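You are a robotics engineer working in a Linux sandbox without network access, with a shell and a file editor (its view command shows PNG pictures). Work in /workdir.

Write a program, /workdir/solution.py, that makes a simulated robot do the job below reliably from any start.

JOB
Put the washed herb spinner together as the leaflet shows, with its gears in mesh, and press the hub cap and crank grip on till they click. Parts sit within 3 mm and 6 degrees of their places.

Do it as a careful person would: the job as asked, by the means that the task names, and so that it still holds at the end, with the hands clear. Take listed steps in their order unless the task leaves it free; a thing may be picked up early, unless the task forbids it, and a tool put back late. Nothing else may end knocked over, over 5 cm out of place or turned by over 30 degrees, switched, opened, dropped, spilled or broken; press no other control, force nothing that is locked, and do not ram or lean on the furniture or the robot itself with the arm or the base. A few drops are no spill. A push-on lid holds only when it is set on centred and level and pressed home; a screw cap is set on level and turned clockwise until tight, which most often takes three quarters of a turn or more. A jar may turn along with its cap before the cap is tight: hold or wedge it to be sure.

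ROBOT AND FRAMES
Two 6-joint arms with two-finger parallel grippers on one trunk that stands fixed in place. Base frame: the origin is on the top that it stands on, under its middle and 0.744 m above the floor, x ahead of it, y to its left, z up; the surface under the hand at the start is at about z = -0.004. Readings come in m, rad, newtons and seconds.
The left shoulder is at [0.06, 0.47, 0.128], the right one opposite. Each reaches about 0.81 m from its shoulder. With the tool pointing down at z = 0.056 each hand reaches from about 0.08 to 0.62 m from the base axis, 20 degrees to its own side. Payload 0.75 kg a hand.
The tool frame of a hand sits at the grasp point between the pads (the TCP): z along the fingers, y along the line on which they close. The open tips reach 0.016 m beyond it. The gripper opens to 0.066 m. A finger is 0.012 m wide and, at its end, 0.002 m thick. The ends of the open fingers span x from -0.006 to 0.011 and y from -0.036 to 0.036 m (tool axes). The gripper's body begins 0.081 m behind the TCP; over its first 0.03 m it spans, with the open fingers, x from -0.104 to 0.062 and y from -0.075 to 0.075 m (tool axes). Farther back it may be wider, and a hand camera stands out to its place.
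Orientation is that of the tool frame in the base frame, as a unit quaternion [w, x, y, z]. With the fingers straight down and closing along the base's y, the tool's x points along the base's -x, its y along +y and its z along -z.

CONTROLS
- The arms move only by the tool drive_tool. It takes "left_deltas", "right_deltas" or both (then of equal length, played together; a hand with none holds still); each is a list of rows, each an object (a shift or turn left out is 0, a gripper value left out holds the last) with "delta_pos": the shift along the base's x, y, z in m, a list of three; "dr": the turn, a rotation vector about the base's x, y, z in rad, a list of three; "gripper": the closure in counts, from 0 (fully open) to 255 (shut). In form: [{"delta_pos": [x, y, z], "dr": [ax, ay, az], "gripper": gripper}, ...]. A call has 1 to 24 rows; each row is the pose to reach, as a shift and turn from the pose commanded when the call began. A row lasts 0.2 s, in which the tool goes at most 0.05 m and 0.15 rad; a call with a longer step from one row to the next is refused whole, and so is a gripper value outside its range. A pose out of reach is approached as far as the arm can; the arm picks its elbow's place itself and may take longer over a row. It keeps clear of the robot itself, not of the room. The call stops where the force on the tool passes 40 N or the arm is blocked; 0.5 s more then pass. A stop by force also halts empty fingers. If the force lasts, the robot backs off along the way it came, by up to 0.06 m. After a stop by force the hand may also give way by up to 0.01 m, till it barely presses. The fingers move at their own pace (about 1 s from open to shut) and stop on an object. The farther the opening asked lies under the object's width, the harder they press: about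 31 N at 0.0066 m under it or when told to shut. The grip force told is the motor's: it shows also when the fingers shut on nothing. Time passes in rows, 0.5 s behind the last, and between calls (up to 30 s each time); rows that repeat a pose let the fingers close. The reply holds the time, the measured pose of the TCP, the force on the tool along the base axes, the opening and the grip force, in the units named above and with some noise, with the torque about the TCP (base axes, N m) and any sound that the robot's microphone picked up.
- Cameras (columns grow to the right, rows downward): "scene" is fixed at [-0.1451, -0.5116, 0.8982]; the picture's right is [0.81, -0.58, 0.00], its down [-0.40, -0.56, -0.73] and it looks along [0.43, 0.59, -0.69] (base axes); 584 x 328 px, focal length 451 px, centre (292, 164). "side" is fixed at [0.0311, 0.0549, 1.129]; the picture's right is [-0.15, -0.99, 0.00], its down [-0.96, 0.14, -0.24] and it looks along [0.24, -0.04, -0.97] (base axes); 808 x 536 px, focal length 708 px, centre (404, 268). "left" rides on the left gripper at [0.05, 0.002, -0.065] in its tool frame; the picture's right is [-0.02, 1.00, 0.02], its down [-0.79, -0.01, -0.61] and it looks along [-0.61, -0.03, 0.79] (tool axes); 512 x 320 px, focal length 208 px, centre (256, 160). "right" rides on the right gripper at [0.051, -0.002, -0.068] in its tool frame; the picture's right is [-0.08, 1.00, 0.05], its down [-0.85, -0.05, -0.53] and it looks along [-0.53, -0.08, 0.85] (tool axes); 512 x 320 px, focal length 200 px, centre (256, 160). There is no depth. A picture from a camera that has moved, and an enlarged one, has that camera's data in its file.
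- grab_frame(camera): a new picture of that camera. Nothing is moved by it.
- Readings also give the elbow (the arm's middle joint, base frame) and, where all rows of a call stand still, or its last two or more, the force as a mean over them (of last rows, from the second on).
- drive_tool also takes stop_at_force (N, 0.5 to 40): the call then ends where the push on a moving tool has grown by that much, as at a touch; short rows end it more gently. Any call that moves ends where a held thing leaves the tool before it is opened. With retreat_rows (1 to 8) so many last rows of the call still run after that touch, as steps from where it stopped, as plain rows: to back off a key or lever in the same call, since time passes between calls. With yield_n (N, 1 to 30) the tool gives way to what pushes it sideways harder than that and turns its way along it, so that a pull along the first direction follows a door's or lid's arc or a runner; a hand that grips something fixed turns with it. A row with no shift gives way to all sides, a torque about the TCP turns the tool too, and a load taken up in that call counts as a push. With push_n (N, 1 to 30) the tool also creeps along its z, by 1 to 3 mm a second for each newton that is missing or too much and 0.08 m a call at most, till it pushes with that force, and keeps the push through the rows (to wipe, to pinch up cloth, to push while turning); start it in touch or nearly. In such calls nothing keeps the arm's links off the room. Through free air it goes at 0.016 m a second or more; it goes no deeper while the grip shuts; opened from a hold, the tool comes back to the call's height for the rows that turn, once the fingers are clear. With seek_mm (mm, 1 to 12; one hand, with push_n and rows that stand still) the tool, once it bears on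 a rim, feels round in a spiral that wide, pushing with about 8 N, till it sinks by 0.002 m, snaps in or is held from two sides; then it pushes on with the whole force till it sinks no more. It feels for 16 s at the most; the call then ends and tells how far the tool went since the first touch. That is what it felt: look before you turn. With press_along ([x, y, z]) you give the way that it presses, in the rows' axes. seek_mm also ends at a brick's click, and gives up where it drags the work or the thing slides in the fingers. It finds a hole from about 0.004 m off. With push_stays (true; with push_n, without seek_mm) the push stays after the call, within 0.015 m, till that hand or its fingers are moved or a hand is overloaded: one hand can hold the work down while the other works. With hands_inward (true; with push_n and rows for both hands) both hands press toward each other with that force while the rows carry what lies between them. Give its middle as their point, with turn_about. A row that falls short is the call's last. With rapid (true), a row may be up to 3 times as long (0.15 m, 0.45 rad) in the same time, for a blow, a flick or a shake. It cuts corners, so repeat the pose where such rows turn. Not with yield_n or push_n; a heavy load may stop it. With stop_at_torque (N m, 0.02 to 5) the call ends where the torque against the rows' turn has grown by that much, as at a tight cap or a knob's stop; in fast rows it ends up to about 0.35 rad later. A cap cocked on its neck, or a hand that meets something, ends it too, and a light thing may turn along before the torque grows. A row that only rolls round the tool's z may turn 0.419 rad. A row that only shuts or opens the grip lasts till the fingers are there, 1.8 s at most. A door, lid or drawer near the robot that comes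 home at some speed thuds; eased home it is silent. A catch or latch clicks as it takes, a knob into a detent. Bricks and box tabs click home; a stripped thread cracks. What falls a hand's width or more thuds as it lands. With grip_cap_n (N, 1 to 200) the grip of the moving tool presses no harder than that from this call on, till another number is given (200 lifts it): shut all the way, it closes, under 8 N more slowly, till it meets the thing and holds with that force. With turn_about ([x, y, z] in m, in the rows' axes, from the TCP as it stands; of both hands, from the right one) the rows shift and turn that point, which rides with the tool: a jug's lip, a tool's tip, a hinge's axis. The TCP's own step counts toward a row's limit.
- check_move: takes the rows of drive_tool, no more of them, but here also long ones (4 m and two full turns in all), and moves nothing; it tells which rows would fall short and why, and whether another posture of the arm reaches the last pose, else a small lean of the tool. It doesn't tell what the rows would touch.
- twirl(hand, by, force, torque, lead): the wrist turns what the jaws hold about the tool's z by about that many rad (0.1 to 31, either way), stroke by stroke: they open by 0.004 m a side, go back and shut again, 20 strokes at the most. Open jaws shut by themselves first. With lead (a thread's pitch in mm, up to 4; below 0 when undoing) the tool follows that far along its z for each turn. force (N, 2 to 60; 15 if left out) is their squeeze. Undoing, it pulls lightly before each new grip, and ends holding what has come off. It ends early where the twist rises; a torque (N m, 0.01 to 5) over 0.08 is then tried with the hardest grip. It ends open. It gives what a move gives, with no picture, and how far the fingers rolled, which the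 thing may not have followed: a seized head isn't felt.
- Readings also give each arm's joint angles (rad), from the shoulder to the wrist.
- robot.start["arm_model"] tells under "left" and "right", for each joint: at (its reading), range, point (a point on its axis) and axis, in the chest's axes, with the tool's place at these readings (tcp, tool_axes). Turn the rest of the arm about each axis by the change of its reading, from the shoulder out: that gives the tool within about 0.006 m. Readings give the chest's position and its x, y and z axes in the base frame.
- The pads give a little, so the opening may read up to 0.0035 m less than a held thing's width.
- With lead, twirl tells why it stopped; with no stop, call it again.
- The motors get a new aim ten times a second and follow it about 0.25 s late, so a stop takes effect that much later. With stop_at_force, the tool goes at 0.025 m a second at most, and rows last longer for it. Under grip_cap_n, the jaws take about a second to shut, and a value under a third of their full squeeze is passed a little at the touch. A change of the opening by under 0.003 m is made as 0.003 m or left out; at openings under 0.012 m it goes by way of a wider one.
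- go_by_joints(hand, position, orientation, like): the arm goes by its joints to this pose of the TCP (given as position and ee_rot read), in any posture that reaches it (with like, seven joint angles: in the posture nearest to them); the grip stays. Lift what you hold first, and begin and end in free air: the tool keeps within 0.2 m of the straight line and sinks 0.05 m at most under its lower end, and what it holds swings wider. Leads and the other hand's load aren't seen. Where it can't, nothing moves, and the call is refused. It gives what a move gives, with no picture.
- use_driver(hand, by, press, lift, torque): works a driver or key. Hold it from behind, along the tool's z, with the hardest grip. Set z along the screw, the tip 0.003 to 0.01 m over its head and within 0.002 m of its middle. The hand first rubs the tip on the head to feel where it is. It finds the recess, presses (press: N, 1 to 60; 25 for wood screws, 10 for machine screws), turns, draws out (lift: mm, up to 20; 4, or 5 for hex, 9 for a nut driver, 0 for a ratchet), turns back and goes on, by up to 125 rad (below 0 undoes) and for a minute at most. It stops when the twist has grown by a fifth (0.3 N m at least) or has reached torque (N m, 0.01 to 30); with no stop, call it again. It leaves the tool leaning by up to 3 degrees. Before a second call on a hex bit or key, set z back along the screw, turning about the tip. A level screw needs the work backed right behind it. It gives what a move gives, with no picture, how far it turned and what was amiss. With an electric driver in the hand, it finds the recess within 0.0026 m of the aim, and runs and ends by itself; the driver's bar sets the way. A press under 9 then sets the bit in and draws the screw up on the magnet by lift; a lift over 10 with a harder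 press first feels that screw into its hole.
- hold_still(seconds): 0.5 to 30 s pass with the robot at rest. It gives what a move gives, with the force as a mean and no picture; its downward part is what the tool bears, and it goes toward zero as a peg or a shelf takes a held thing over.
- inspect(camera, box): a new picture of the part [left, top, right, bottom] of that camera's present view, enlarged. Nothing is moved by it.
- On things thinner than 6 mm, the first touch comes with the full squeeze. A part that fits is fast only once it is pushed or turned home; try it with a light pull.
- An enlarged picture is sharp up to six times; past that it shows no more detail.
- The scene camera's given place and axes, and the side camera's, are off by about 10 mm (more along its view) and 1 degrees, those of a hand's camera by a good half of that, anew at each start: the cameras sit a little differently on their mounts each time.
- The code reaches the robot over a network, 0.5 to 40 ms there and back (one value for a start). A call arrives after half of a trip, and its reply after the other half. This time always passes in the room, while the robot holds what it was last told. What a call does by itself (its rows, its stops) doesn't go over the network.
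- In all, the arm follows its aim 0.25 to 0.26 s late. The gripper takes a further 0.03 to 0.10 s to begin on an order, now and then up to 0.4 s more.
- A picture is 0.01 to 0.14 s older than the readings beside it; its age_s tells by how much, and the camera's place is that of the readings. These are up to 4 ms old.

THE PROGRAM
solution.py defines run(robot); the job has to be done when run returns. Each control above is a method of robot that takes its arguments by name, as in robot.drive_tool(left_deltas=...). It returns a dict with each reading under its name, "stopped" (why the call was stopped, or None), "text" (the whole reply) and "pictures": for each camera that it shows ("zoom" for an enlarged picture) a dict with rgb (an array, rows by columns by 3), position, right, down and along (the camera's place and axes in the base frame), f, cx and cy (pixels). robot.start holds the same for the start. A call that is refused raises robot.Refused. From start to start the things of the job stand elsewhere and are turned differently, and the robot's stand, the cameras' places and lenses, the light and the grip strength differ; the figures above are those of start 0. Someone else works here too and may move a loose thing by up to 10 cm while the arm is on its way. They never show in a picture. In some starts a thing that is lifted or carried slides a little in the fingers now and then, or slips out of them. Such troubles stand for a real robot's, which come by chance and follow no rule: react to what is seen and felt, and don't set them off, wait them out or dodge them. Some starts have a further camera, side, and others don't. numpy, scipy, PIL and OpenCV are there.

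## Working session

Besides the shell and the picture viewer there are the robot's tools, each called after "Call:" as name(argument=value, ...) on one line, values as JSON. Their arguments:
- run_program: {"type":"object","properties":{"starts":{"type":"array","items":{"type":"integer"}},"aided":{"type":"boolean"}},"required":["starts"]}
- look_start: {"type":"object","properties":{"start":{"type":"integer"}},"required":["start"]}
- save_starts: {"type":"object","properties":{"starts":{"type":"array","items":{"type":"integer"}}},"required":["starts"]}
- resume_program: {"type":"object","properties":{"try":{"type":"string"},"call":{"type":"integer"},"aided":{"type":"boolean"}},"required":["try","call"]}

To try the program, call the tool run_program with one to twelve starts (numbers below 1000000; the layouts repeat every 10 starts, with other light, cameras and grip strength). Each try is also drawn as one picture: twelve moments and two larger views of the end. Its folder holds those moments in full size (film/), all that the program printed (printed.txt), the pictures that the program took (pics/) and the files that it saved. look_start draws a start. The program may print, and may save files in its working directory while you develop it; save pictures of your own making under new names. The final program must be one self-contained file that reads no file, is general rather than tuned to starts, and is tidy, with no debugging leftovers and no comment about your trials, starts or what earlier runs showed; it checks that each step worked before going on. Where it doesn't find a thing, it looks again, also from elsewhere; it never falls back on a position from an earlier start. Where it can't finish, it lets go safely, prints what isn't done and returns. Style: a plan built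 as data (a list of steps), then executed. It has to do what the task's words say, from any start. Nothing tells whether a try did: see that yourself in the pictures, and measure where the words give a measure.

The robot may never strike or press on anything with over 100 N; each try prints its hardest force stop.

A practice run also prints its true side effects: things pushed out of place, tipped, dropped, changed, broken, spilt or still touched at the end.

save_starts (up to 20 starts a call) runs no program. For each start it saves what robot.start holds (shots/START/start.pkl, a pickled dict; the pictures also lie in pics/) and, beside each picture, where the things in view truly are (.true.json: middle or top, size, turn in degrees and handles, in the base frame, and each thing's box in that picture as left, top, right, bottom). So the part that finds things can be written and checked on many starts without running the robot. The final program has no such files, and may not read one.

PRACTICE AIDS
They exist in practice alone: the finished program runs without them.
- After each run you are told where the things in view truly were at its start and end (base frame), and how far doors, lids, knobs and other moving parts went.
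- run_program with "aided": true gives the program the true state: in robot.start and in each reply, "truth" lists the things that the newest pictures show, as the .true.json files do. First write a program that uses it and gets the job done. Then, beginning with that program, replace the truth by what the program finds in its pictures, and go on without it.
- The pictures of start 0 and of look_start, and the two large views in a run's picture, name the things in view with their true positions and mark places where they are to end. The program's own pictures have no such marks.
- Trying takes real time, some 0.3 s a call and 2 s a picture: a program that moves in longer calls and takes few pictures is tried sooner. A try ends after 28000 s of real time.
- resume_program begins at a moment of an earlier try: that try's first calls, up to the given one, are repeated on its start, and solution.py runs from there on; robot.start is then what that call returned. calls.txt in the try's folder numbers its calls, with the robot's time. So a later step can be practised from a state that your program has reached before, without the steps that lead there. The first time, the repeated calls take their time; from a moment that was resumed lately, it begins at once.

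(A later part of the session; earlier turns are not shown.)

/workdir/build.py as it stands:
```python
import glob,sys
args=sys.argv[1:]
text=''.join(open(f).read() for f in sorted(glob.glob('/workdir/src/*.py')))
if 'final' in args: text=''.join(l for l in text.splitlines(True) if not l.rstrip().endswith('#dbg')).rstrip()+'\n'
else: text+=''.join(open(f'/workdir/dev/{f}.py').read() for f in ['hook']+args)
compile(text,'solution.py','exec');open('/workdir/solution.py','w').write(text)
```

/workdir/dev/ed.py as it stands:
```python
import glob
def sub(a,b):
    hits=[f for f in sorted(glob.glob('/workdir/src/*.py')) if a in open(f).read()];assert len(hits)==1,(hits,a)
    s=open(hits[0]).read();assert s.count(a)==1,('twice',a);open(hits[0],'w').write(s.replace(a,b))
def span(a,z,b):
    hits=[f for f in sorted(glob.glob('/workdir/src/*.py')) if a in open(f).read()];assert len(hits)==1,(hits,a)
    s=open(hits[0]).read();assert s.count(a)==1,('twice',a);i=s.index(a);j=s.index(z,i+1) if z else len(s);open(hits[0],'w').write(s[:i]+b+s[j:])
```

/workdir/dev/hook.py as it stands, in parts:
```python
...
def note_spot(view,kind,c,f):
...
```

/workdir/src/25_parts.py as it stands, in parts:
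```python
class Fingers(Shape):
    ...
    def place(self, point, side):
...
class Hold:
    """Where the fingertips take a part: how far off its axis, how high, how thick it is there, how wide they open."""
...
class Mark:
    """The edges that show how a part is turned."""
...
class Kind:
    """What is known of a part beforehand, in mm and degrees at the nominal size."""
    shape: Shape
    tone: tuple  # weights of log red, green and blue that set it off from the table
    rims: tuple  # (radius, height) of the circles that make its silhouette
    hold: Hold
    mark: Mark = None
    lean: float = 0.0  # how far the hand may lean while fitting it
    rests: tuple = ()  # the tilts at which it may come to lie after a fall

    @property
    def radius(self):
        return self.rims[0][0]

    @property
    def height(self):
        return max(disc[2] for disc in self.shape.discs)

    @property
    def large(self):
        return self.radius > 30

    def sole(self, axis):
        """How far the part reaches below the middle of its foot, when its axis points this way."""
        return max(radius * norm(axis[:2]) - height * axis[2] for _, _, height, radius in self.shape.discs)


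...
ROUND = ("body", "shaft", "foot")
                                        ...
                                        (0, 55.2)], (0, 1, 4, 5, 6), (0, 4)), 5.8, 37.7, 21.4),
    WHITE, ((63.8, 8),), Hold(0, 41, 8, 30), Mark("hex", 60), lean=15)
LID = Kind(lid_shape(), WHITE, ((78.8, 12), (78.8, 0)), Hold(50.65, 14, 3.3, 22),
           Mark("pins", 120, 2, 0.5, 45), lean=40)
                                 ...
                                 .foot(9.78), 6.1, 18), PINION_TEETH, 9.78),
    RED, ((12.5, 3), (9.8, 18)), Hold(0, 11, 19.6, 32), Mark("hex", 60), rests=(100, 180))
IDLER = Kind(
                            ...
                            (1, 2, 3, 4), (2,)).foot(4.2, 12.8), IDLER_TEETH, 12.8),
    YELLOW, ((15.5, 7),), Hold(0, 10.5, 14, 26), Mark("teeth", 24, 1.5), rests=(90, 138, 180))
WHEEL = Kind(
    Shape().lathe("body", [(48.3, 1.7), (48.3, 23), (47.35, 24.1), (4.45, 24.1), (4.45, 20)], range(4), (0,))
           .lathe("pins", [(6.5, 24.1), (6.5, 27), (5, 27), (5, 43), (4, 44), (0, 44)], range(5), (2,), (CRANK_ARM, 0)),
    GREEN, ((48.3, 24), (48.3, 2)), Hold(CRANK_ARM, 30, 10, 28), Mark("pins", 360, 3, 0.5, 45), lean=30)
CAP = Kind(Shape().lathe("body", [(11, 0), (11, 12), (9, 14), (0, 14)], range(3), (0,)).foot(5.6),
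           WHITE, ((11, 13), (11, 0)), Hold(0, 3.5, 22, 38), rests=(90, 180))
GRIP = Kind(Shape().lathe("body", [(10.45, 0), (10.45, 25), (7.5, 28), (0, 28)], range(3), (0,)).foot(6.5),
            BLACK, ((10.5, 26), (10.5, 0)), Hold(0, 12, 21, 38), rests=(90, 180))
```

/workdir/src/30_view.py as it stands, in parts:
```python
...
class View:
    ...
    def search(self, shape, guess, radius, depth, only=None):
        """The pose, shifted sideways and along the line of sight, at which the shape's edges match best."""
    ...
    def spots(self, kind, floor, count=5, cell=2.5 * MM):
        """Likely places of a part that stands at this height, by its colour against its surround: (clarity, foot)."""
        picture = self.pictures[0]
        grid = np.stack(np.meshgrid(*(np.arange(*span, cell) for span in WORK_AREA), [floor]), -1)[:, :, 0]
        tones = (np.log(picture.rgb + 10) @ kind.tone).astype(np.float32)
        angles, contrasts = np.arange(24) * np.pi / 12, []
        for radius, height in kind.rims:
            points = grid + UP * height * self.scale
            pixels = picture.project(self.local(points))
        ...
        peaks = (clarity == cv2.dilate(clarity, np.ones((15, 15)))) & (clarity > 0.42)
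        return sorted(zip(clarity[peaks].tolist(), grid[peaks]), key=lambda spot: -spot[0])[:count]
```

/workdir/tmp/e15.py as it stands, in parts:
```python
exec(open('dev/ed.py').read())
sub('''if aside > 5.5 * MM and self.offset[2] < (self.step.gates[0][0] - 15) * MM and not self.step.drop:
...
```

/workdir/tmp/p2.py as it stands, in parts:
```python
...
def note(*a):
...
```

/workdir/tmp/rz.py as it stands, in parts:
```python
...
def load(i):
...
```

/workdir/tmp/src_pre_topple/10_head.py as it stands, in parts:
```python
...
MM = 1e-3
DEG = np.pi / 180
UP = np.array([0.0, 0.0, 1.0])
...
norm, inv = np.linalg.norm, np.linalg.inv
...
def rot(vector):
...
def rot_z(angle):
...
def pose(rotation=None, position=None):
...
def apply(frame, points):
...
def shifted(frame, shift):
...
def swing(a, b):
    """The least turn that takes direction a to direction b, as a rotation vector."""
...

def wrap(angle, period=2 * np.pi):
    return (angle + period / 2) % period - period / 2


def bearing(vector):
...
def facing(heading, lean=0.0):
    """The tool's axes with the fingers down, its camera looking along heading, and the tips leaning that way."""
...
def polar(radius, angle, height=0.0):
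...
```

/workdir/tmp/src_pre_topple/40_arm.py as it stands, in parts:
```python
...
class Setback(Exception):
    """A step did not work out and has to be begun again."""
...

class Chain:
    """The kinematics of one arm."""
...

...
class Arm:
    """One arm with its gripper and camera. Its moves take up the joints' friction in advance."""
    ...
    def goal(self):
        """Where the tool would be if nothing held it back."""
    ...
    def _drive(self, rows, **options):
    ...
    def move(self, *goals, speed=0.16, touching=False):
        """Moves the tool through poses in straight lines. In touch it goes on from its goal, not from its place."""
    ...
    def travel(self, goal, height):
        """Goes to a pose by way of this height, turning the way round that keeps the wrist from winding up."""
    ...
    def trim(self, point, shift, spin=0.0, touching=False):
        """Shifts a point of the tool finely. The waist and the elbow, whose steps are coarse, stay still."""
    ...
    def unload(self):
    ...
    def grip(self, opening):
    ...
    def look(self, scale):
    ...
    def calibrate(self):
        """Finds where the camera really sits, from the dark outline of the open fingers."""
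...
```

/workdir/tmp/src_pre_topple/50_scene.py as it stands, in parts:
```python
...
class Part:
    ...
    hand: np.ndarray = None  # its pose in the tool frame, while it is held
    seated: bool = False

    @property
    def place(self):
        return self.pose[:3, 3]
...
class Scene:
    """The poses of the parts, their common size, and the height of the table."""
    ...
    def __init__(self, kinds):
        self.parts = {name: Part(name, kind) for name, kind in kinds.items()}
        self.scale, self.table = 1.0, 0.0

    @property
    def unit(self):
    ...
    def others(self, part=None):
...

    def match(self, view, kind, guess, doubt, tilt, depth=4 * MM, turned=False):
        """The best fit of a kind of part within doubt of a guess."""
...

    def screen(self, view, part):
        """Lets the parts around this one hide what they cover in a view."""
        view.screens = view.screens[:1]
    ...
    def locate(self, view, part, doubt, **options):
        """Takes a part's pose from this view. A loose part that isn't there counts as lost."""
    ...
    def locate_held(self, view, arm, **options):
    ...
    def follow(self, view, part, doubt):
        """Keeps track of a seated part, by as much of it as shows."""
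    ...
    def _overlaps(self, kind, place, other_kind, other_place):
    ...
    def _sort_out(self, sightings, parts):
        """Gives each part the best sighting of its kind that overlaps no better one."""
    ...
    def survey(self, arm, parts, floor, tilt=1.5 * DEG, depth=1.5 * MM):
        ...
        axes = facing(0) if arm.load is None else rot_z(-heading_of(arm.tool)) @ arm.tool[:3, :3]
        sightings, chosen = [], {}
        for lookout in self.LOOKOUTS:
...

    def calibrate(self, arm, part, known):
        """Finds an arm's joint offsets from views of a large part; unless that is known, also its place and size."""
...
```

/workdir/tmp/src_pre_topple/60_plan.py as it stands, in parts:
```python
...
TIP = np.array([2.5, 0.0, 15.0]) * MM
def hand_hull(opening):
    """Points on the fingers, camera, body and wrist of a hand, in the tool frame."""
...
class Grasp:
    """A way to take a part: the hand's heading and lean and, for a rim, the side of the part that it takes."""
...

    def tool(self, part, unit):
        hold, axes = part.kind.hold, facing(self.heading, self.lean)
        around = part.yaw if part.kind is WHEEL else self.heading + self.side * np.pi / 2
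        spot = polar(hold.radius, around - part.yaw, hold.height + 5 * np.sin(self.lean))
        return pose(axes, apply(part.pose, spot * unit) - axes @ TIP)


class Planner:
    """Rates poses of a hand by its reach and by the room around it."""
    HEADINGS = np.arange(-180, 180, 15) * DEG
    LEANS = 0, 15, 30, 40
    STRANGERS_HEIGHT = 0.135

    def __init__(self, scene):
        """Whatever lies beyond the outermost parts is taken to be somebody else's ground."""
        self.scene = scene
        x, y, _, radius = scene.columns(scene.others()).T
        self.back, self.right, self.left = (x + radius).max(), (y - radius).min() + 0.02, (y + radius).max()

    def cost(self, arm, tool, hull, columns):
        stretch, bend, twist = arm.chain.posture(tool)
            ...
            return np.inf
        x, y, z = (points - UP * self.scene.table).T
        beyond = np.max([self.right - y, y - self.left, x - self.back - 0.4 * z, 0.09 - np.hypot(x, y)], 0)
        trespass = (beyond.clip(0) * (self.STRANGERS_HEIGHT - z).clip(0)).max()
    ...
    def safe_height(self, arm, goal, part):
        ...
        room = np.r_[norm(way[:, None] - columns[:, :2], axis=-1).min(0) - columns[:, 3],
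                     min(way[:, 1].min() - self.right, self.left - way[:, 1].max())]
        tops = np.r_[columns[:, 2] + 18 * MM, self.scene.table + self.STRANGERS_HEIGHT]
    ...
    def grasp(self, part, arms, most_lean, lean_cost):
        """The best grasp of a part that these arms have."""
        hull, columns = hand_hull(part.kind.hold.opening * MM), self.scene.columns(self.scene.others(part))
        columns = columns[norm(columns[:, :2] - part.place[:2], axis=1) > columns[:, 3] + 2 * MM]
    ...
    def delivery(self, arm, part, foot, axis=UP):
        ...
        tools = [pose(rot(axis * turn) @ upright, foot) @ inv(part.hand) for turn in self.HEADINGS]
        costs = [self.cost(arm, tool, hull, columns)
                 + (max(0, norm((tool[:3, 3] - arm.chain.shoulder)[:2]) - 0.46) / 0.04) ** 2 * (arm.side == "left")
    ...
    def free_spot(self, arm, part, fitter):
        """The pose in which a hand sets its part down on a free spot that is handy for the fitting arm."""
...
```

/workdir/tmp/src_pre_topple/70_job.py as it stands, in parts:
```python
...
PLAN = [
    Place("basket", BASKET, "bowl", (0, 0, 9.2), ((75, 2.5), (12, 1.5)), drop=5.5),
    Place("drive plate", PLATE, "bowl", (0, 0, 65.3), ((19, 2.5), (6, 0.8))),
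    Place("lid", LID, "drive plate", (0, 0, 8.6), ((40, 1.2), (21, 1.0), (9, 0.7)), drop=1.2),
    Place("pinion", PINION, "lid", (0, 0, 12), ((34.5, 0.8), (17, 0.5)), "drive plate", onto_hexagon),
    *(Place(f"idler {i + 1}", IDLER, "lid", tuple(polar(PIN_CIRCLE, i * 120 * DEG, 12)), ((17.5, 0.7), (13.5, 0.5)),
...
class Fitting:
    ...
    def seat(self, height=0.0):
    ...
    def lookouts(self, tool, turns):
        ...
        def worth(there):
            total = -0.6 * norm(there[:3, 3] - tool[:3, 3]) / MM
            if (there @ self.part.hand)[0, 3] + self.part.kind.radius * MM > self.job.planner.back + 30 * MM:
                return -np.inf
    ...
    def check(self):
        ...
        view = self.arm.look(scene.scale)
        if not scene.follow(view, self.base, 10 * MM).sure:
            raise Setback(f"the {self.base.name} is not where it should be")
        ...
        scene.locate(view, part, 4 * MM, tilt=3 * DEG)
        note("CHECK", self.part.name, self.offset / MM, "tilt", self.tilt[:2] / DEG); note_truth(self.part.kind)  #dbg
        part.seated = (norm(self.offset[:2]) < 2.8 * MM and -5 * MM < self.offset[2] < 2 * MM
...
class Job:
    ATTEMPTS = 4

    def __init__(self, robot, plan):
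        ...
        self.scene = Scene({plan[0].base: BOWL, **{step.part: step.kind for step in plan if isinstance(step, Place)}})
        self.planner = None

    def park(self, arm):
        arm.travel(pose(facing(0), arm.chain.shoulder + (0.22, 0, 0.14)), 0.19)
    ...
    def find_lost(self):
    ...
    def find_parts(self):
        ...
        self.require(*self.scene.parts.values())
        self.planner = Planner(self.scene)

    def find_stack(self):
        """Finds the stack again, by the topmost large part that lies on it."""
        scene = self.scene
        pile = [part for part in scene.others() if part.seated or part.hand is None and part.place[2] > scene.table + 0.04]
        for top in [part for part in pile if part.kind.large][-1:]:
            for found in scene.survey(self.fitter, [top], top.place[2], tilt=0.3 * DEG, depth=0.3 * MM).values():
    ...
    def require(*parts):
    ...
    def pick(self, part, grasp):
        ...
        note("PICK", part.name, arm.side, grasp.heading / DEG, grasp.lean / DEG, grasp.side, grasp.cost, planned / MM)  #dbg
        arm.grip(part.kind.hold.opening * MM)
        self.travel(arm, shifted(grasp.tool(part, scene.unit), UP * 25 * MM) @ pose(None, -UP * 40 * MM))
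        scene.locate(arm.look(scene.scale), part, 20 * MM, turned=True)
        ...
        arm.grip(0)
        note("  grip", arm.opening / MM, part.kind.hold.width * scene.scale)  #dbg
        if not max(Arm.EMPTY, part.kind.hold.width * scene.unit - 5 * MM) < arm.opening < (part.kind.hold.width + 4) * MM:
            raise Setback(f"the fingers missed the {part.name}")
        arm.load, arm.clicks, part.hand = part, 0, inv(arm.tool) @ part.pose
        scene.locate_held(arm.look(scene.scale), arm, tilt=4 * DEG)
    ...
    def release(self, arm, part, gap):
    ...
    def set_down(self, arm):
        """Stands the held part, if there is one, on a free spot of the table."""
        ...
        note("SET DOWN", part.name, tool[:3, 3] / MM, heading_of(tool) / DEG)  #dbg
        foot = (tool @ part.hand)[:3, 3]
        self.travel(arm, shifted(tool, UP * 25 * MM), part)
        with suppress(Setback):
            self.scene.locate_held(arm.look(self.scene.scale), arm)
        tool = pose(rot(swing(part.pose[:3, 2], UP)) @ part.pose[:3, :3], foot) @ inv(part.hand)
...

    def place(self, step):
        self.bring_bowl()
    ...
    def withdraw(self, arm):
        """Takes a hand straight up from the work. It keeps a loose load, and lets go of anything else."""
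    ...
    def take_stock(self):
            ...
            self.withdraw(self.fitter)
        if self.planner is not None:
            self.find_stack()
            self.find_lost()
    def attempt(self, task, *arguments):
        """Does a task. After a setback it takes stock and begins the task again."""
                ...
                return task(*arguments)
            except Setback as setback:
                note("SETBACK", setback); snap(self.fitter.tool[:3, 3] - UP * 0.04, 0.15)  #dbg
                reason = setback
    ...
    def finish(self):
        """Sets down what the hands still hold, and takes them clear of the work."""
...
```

View /workdir/tmp/a.png

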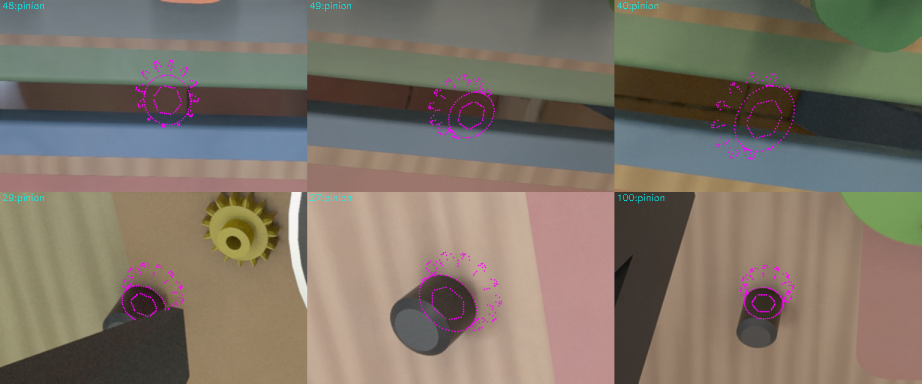

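```bash
cd /workdir && python - <<'E'
exec(open('dev/ed.py').read())
# ---- kinds
sub('''    rests: tuple = ()  # the tilts at which it may come to lie after a fall
''','''    rests: tuple = ()  # the tilts at which it may come to lie after a fall,
    rescue: Hold = None  # and where it is taken then
''')
sub('''Mark("hex", 60), rests=(100, 180))''','''Mark("hex", 60),
    rests=(100, 180), rescue=Hold(0, 4.5, 26.5, 42))''')
sub('''Mark("teeth", 24, 1.5), rests=(90, 138, 180))''','''Mark("teeth", 24, 1.5),
    rests=(90, 138, 180), rescue=Hold(0, 4.5, 32.5, 46))''')
sub('''Hold(0, 3.5, 22, 38), rests=(90, 180))''','''Hold(0, 3.5, 22, 38), rests=(90, 180), rescue=Hold(0, 5.5, 22, 38))''')
sub('''Hold(0, 12, 21, 38), rests=(90, 180))''','''Hold(0, 12, 21, 38), rests=(90, 180), rescue=Hold(0, 12, 21, 38))''')
# ---- scene
sub('''    seated: bool = False

''','''    seated: bool = False
    failed: list = field(default_factory=list)  # the grasps with which it could not be taken

''')
sub('''    @property
    def yaw(self):
        return bearing(self.pose[:3, 0])
''','''    @property
    def axis(self):
        return self.pose[:3, 2]

    @property
    def yaw(self):
        return bearing(self.pose[:3, 0])

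    @property
    def toppled(self):
        return bool(self.kind.rests) and self.axis[2] < 0.5

    @property
    def hold(self):
        return self.kind.rescue if self.toppled else self.kind.hold
''')
sub('''        self.scale, self.table = 1.0, 0.0
''','''        self.scale, self.table = 1.0, 0.0
        self.back, self.right, self.left = 0.0, 0.0, 0.0
''')
sub('''    def match(self, view, kind, guess,''','''    def stake_out(self):
        """Takes the ground on which the parts lie as the job's own. What lies beyond is somebody else's."""
        x, y, _, radius = self.columns(self.others()).T
        self.back, self.right, self.left = (x + radius).max(), (y - radius).min() + 0.02, (y + radius).max()

    def laid(self, kind, axes, spot):
        """The pose of a part that is turned this way and lies with its middle over a spot."""
        axis = axes[:, 2]
        return pose(axes, spot + (UP * kind.sole(axis) - axis * (1, 1, 0) * kind.height / 2) * self.unit)

    def match(self, view, kind, guess,''')
sub('''    def screen(self, view, part):
        """Lets''','''    def identify(self, view, kind, spot, doubt, tilt, depth):
        """The best fit of a kind of part on a spot: upright or, on the job's own ground, as it may lie after a fall."""
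        best = self.match(view, kind, pose(None, spot), doubt, tilt, depth, turned=True)
        if spot[0] < self.back and self.right < spot[1] < self.left - 0.02 and best.score < 0.66:
            for rest in kind.rests:
                for heading in range(0, 360 if rest < 180 else 1, 30):
                    guess = self.laid(kind, rot_z(heading * DEG) @ rot((0, rest * DEG, 0)), spot)
                    guess = view.search(kind.shape, guess, 8 * MM, depth, ROUND)
                    fit = view.fit(kind.shape, guess, 3 * MM, 8 * DEG if rest < 180 else tilt, only=ROUND, reach=3 * MM)
                    best = fit if fit.score > max(best.score, 0.5) and fit.count > 60 else best
        return best

    def screen(self, view, part):
        """Lets''')
span('''        sightings, chosen = [], {}''','''    def calibrate(self, arm, part''','''        sightings, chosen, sure = [], {}, []
        for lookout in self.LOOKOUTS:
            if len(sure) == len(parts):
                break
            arm.travel(pose(rot_z(-np.pi / 2) @ axes, (*lookout, 0.25)), 0.2)
            arm.calibrate()
            view = arm.look(self.scale)
            for other in known:
                view.screen(other.kind.shape, other.pose)
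            for kind in sorted({part.kind for part in parts}, key=lambda kind: -kind.radius):
                for spot in view.spots(kind, floor):
                    taken = sure + [(part.kind, part.place) for part in known if part.hand is None]
                    if (norm((spot - view.camera[:3, 3])[:2]) > (0.3 if lookout[1] > 0.1 else 0.45)
                            or any(self._overlaps(kind, spot, *other) for other in taken)):
                        continue
                    view.pictures = view.pictures[:1]
                    fit = self.identify(view, kind, spot, 10 * MM, tilt, depth)
                    note_spot(view, kind, 0.0, fit)  #dbg
                    if fit.score > self.LEAST_SCORE + 0.1 * (not kind.large):
                        sightings.append((kind, fit))
                        chosen = self._sort_out(sightings, parts)
                        sure = [(part.kind, each.pose[:3, 3]) for part, each in chosen.items()
                                if each.score > self.SURE_SCORE + 0.1 * (not part.kind.large)]
        return {part: levelled(fit.pose) if fit.pose[2, 2] > 0.5 else fit.pose for part, fit in chosen.items()}

''')
sub('''by its colour against its surround: (clarity, foot)."""''','''by its colour against its surround, best first."""''')
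sub('''        return sorted(zip(clarity[peaks].tolist(), grid[peaks]), key=lambda spot: -spot[0])[:count]''','''        return list(grid[peaks][np.argsort(-clarity[peaks])[:count]])''')
sub('''def wrap(angle,''','''def levelled(frame, axis=UP):
    """The frame, turned about its own origin by as little as it takes to point its z along this axis."""
    return pose(rot(swing(frame[:3, 2], axis)) @ frame[:3, :3], frame[:3, 3])


def wrap(angle,''')
# ---- planner
span('''    def tool(self, part, unit):''','''class Planner:''','''    def tool(self, part, unit):
        hold, axes = part.hold, facing(self.heading, self.lean)
        if part.toppled:
            return pose(axes, apply(part.pose, UP * hold.height * unit) - axes @ (TIP - UP * 3.5 * MM))
        around = part.yaw if part.kind is WHEEL else self.heading + self.side * np.pi / 2
        spot = polar(hold.radius, around - part.yaw, hold.height + 5 * np.sin(self.lean))
        return pose(axes, apply(part.pose, spot * unit) - axes @ TIP)

    def resembles(self, other):
        return self.arm is other.arm and self.lean == other.lean and abs(wrap(self.heading - other.heading)) < 20 * DEG


''')
span('''        """Whatever lies beyond the outermost''','''    def cost(self''','''        self.scene = scene

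''')
sub('''        x, y, z = (points - UP * self.scene.table).T
        beyond = np.max([self.right - y, y - self.left, x - self.back - 0.4 * z, 0.09 - np.hypot(x, y)], 0)''','''        scene = self.scene
        x, y, z = (points - UP * scene.table).T
        beyond = np.max([scene.right - y, y - scene.left, x - scene.back - 0.4 * z, 0.09 - np.hypot(x, y)], 0)''')
sub('''min(way[:, 1].min() - self.right, self.left - way[:, 1].max())]''','''min(way[:, 1].min() - self.scene.right, self.scene.left - way[:, 1].max())]''')
sub('self.job.planner.back','self.scene.back')
span('''        hull, columns = hand_hull(part.kind.hold.opening''','''        costs = [self.cost(arm, tool, hull, columns)''','''        hull, columns = hand_hull(part.hold.opening * MM), self.scene.columns(self.scene.others(part))
        columns = columns[norm(columns[:, :2] - part.place[:2], axis=1) > columns[:, 3] + 2 * MM]
        headings, leans = self.HEADINGS, [lean * DEG for lean in self.LEANS if lean <= most_lean]
        if part.toppled:
            leans += [-lean for lean in leans[1:]]
            headings = bearing(part.axis) + np.array([0, np.pi]) if part.axis[2] > -0.95 else headings
        grasps = [Grasp(*way) for way in product(arms, headings, leans, (1, -1)[:1 + part.kind.large])]
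        for grasp in grasps:
            tool = grasp.tool(part, self.scene.unit)
            grasp.cost = self.cost(grasp.arm, tool, hull, columns) + sum(map(grasp.resembles, part.failed))
            grasp.cost += lean_cost * norm(swing(tool[:3, 2], -part.axis))
            if part.kind is WHEEL:
                ahead = np.cos(grasp.heading - part.yaw)
                grasp.cost += 2 * ahead ** 2 if ahead > -0.3 else np.inf
        return min(grasps, key=lambda grasp: grasp.cost)

    def delivery(self, arm, part, spot):
        """The best pose of the hand in which its part stands on a spot, as upright as it can lean, and its cost."""
        hull = hand_hull(arm.opening + 10 * MM)
        columns = self.scene.columns(self.scene.others(part))
        lean, most = np.arctan2(-part.hand[0, 2], -part.hand[2, 2]), self.LEANS[-1] * DEG
        held = pose(facing(0, np.clip(lean, -most, most))) @ part.hand
        axes = (levelled(held) if abs(lean) < most + 6 * DEG or part.kind.large else held)[:3, :3]
        tools = [self.scene.laid(part.kind, rot_z(turn) @ axes, spot) @ inv(part.hand) for turn in self.HEADINGS]
''')
# ---- job
span('''        if not scene.follow(view, self.base, 10 * MM).sure:''','''        note("CHECK"''','''        lost = part.pose is None
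        if lost:
            spots = [spot for spot in view.spots(part.kind, self.seat(4 * MM)[2]) if norm(spot - self.seat()) < 0.1]
            fit = max((scene.identify(view, part.kind, spot, 15 * MM, 8 * DEG, 8 * MM) for spot in [self.seat(), *spots]),
                      key=lambda fit: fit.score)
            part.pose = fit.pose if fit.score > Scene.SURE_SCORE else None
            self.job.require(part)
        if not scene.follow(view, self.base, 10 * MM).sure:
            raise Setback(f"the {self.base.name} is not where it should be")
        if not lost:
            part.pose = pose(rot(self.tilt) @ part.pose[:3, :3], self.seat())
        scene.locate(view, part, 4 * MM, tilt=3 * DEG)
''')
sub('''        self.planner = None

''','''        self.planner = Planner(self.scene)

''')
sub('''        self.planner = Planner(self.scene)

    def find_stack''','''        self.scene.stake_out()

    def find_stack''')
sub('''        if self.planner is not None:
''','''        if self.scene.back:
''')
sub('''        arm.grip(part.kind.hold.opening * MM)
''','''        hold = part.hold
        part.failed.append(grasp)
        arm.grip(hold.opening * MM)
''')
sub('''arm.opening / MM, part.kind.hold.width * scene.scale)''','''arm.opening / MM, hold.width * scene.scale)''')
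sub('''        if not max(Arm.EMPTY, part.kind.hold.width * scene.unit - 5 * MM) < arm.opening < (part.kind.hold.width + 4) * MM:
            raise Setback(f"the fingers missed the {part.name}")
''','''        if not max(Arm.EMPTY, hold.width * scene.unit - 5 * MM) < arm.opening < (hold.width + 4) * MM:
            raise Setback(f"the fingers missed the {part.name}")
        part.failed.clear()
''')
span('''        foot = (tool @ part.hand)[:3, 3]''','''    def place(self, step):''','''        goal = tool @ part.hand
        self.travel(arm, shifted(tool, UP * 25 * MM), part)
        with suppress(Setback):
            self.scene.locate_held(arm.look(self.scene.scale), arm)
        tool = pose(levelled(part.pose, goal[:3, 2])[:3, :3], goal[:3, 3]) @ inv(part.hand)
        arm.move(shifted(tool, UP * 4 * MM), speed=0.05)
        for _ in range(6):
            arm.trim(part.place, -UP * 3 * MM, touching=True)
            if arm.held_up > 3.5 * MM:
                break
        self.release(arm, part, 12 * MM)
        if norm(goal[:2, 2]) > DEG:
            part.pose = None
        else:
            self.scene.locate(arm.look(self.scene.scale), part, 6 * MM)

    def shift(self, part, grasp):
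        """Takes a part to a free spot, with whichever arm the grasp is for."""
        if grasp.arm is self.helper:
            self.park(self.fitter)
        self.pick(part, grasp)
        self.set_down(grasp.arm)
        if grasp.arm is self.helper:
            self.park(self.helper)

    def stand_up(self, part):
        """Rights a part that has toppled: it is taken with the hand leaning one way, and let go leaning the other."""
        for _ in range(4):
            self.require(part)
            if not part.toppled:
                return
            self.shift(part, self.planner.grasp(part, [self.fitter, self.helper], 40, lean_cost=8.0))
            self.withdraw(self.fitter)
            self.find_lost()
        raise Setback(f"the {part.name} does not stay upright")

    def fetch(self, part):
        """Gets a part into the fitting hand; by way of a handier spot, where it can't be taken as it lies."""
        self.stand_up(part)
        grasp = self.planner.grasp(part, [self.fitter], part.kind.lean, lean_cost=3.0)
        if grasp.cost > 5 + 3 * part.kind.large:
            detour = self.planner.grasp(part, [self.fitter, self.helper], 40, lean_cost=1.0)
            if detour.cost < grasp.cost - 2:
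                self.shift(part, detour)
                grasp = self.planner.grasp(part, [self.fitter], part.kind.lean, lean_cost=3.0)
        self.pick(part, grasp)

''')
sub('''    ATTEMPTS = 4
''','''    ATTEMPTS = 5
''')
sub('''            except Setback as setback:
                note("SETBACK"''','''            except MISHAPS as setback:
                note("SETBACK"''')
sub('''                with suppress(Setback):
                    action(arm)''','''                with suppress(*MISHAPS):
                    action(arm)''')
sub('''        except Setback as setback:
            print(''','''        except MISHAPS as setback:
            print(''')
sub('''class Chain:''','''MISHAPS = Setback, ValueError, np.linalg.LinAlgError


class Chain:''')
E
python - <<'E'
exec(open('/workdir/dev/load.py').read())
for l in (-30,30):
    T=pose(facing(0.3,l*DEG));hand=inv(T)@pose();print(np.arctan2(-hand[0,2],-hand[2,2])/DEG)
E
cat > dev/drop.py <<'E'
def prelude(job):
    arm,scene=job.fitter,job.scene
    k=int(abs(job.fitter.robot.start['left_position'][0])*1e4)%2
    for name in [['idler 1','hub cap','crank grip'],['pinion','hub cap','crank grip']][k]:
        part=scene.parts[name]
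        for i in range(3):
            job.attempt(job.fetch,part)
            tool=job.planner.free_spot(arm,part,arm);tool[:2,3]+=0.3*((0.25,0.2)-tool[:2,3])*0
            job.travel(arm,pose(facing(arm.heading(tool[:3,3]),-(45+15*i)*DEG),tool[:3,3]+UP*0.13),part)
            arm._drive([{'gripper':0,'delta_pos':[0,0.0,0]}]*6)
            arm.unload();part.pose=None
            job.withdraw(arm);job.find_lost()
            note('DROPPED',name,None if part.pose is None else np.arccos(part.axis[2])/DEG)
            if part.pose is None or part.toppled: break
        try: job.attempt(job.stand_up,part);note('STOOD',name)
        except Setback as s: note('NOT STOOD',name,s)
def _jr(self):
    for task in (self.clear_hands, self.find_bowl, self.find_parts, self.calibrate_helper): self.attempt(task)
    for step in PLAN[:3]: self.attempt(self.place,step)
    try: prelude(self)
    except Setback as s: note('PRELUDE',s)
    self.finish()
Job.run=_jr
E
python build.py drop
```

```text
-29.999999999999996
29.999999999999996
```

```bash
cd /workdir && ls && wc -l src/* && cat build.py && cat dev/drop.py
```

```text
build.py
dev
pics
runs
shots
solution.py
src
start0
tmp
   99 src/10_head.py
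   73 src/20_shape.py
  148 src/25_parts.py
  223 src/30_view.py
  313 src/40_arm.py
  248 src/50_scene.py
  125 src/60_plan.py
  524 src/70_job.py
 1753 total
import glob,sys
args=sys.argv[1:]
text=''.join(open(f).read() for f in sorted(glob.glob('/workdir/src/*.py')))
if 'final' in args: text=''.join(l for l in text.splitlines(True) if not l.rstrip().endswith('#dbg')).rstrip()+'\n'
else: text+=''.join(open(f'/workdir/dev/{f}.py').read() for f in ['hook']+args)
compile(text,'solution.py','exec');open('/workdir/solution.py','w').write(text)
def prelude(job):
    arm,scene=job.fitter,job.scene
    k=int(abs(job.fitter.robot.start['left_position'][0])*1e4)%2
    for name in [['idler 1','hub cap','crank grip'],['pinion','hub cap','crank grip']][k]:
        part=scene.parts[name]
        for i in range(3):
            job.attempt(job.fetch,part)
            tool=job.planner.free_spot(arm,part,arm);tool[:2,3]+=0.3*((0.25,0.2)-tool[:2,3])*0
            job.travel(arm,pose(facing(arm.heading(tool[:3,3]),-(45+15*i)*DEG),tool[:3,3]+UP*0.13),part)
            arm._drive([{'gripper':0,'delta_pos':[0,0.0,0]}]*6)
            arm.unload();part.pose=None
            job.withdraw(arm);job.find_lost()
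            note('DROPPED',name,None if part.pose is None else np.arccos(part.axis[2])/DEG)
            if part.pose is None or part.toppled: break
        try: job.attempt(job.stand_up,part);note('STOOD',name)
        except Setback as s: note('NOT STOOD',name,s)
def _jr(self):
    for task in (self.clear_hands, self.find_bowl, self.find_parts, self.calibrate_helper): self.attempt(task)
    for step in PLAN[:3]: self.attempt(self.place,step)
    try: prelude(self)
    except Setback as s: note('PRELUDE',s)
    self.finish()
Job.run=_jr
```

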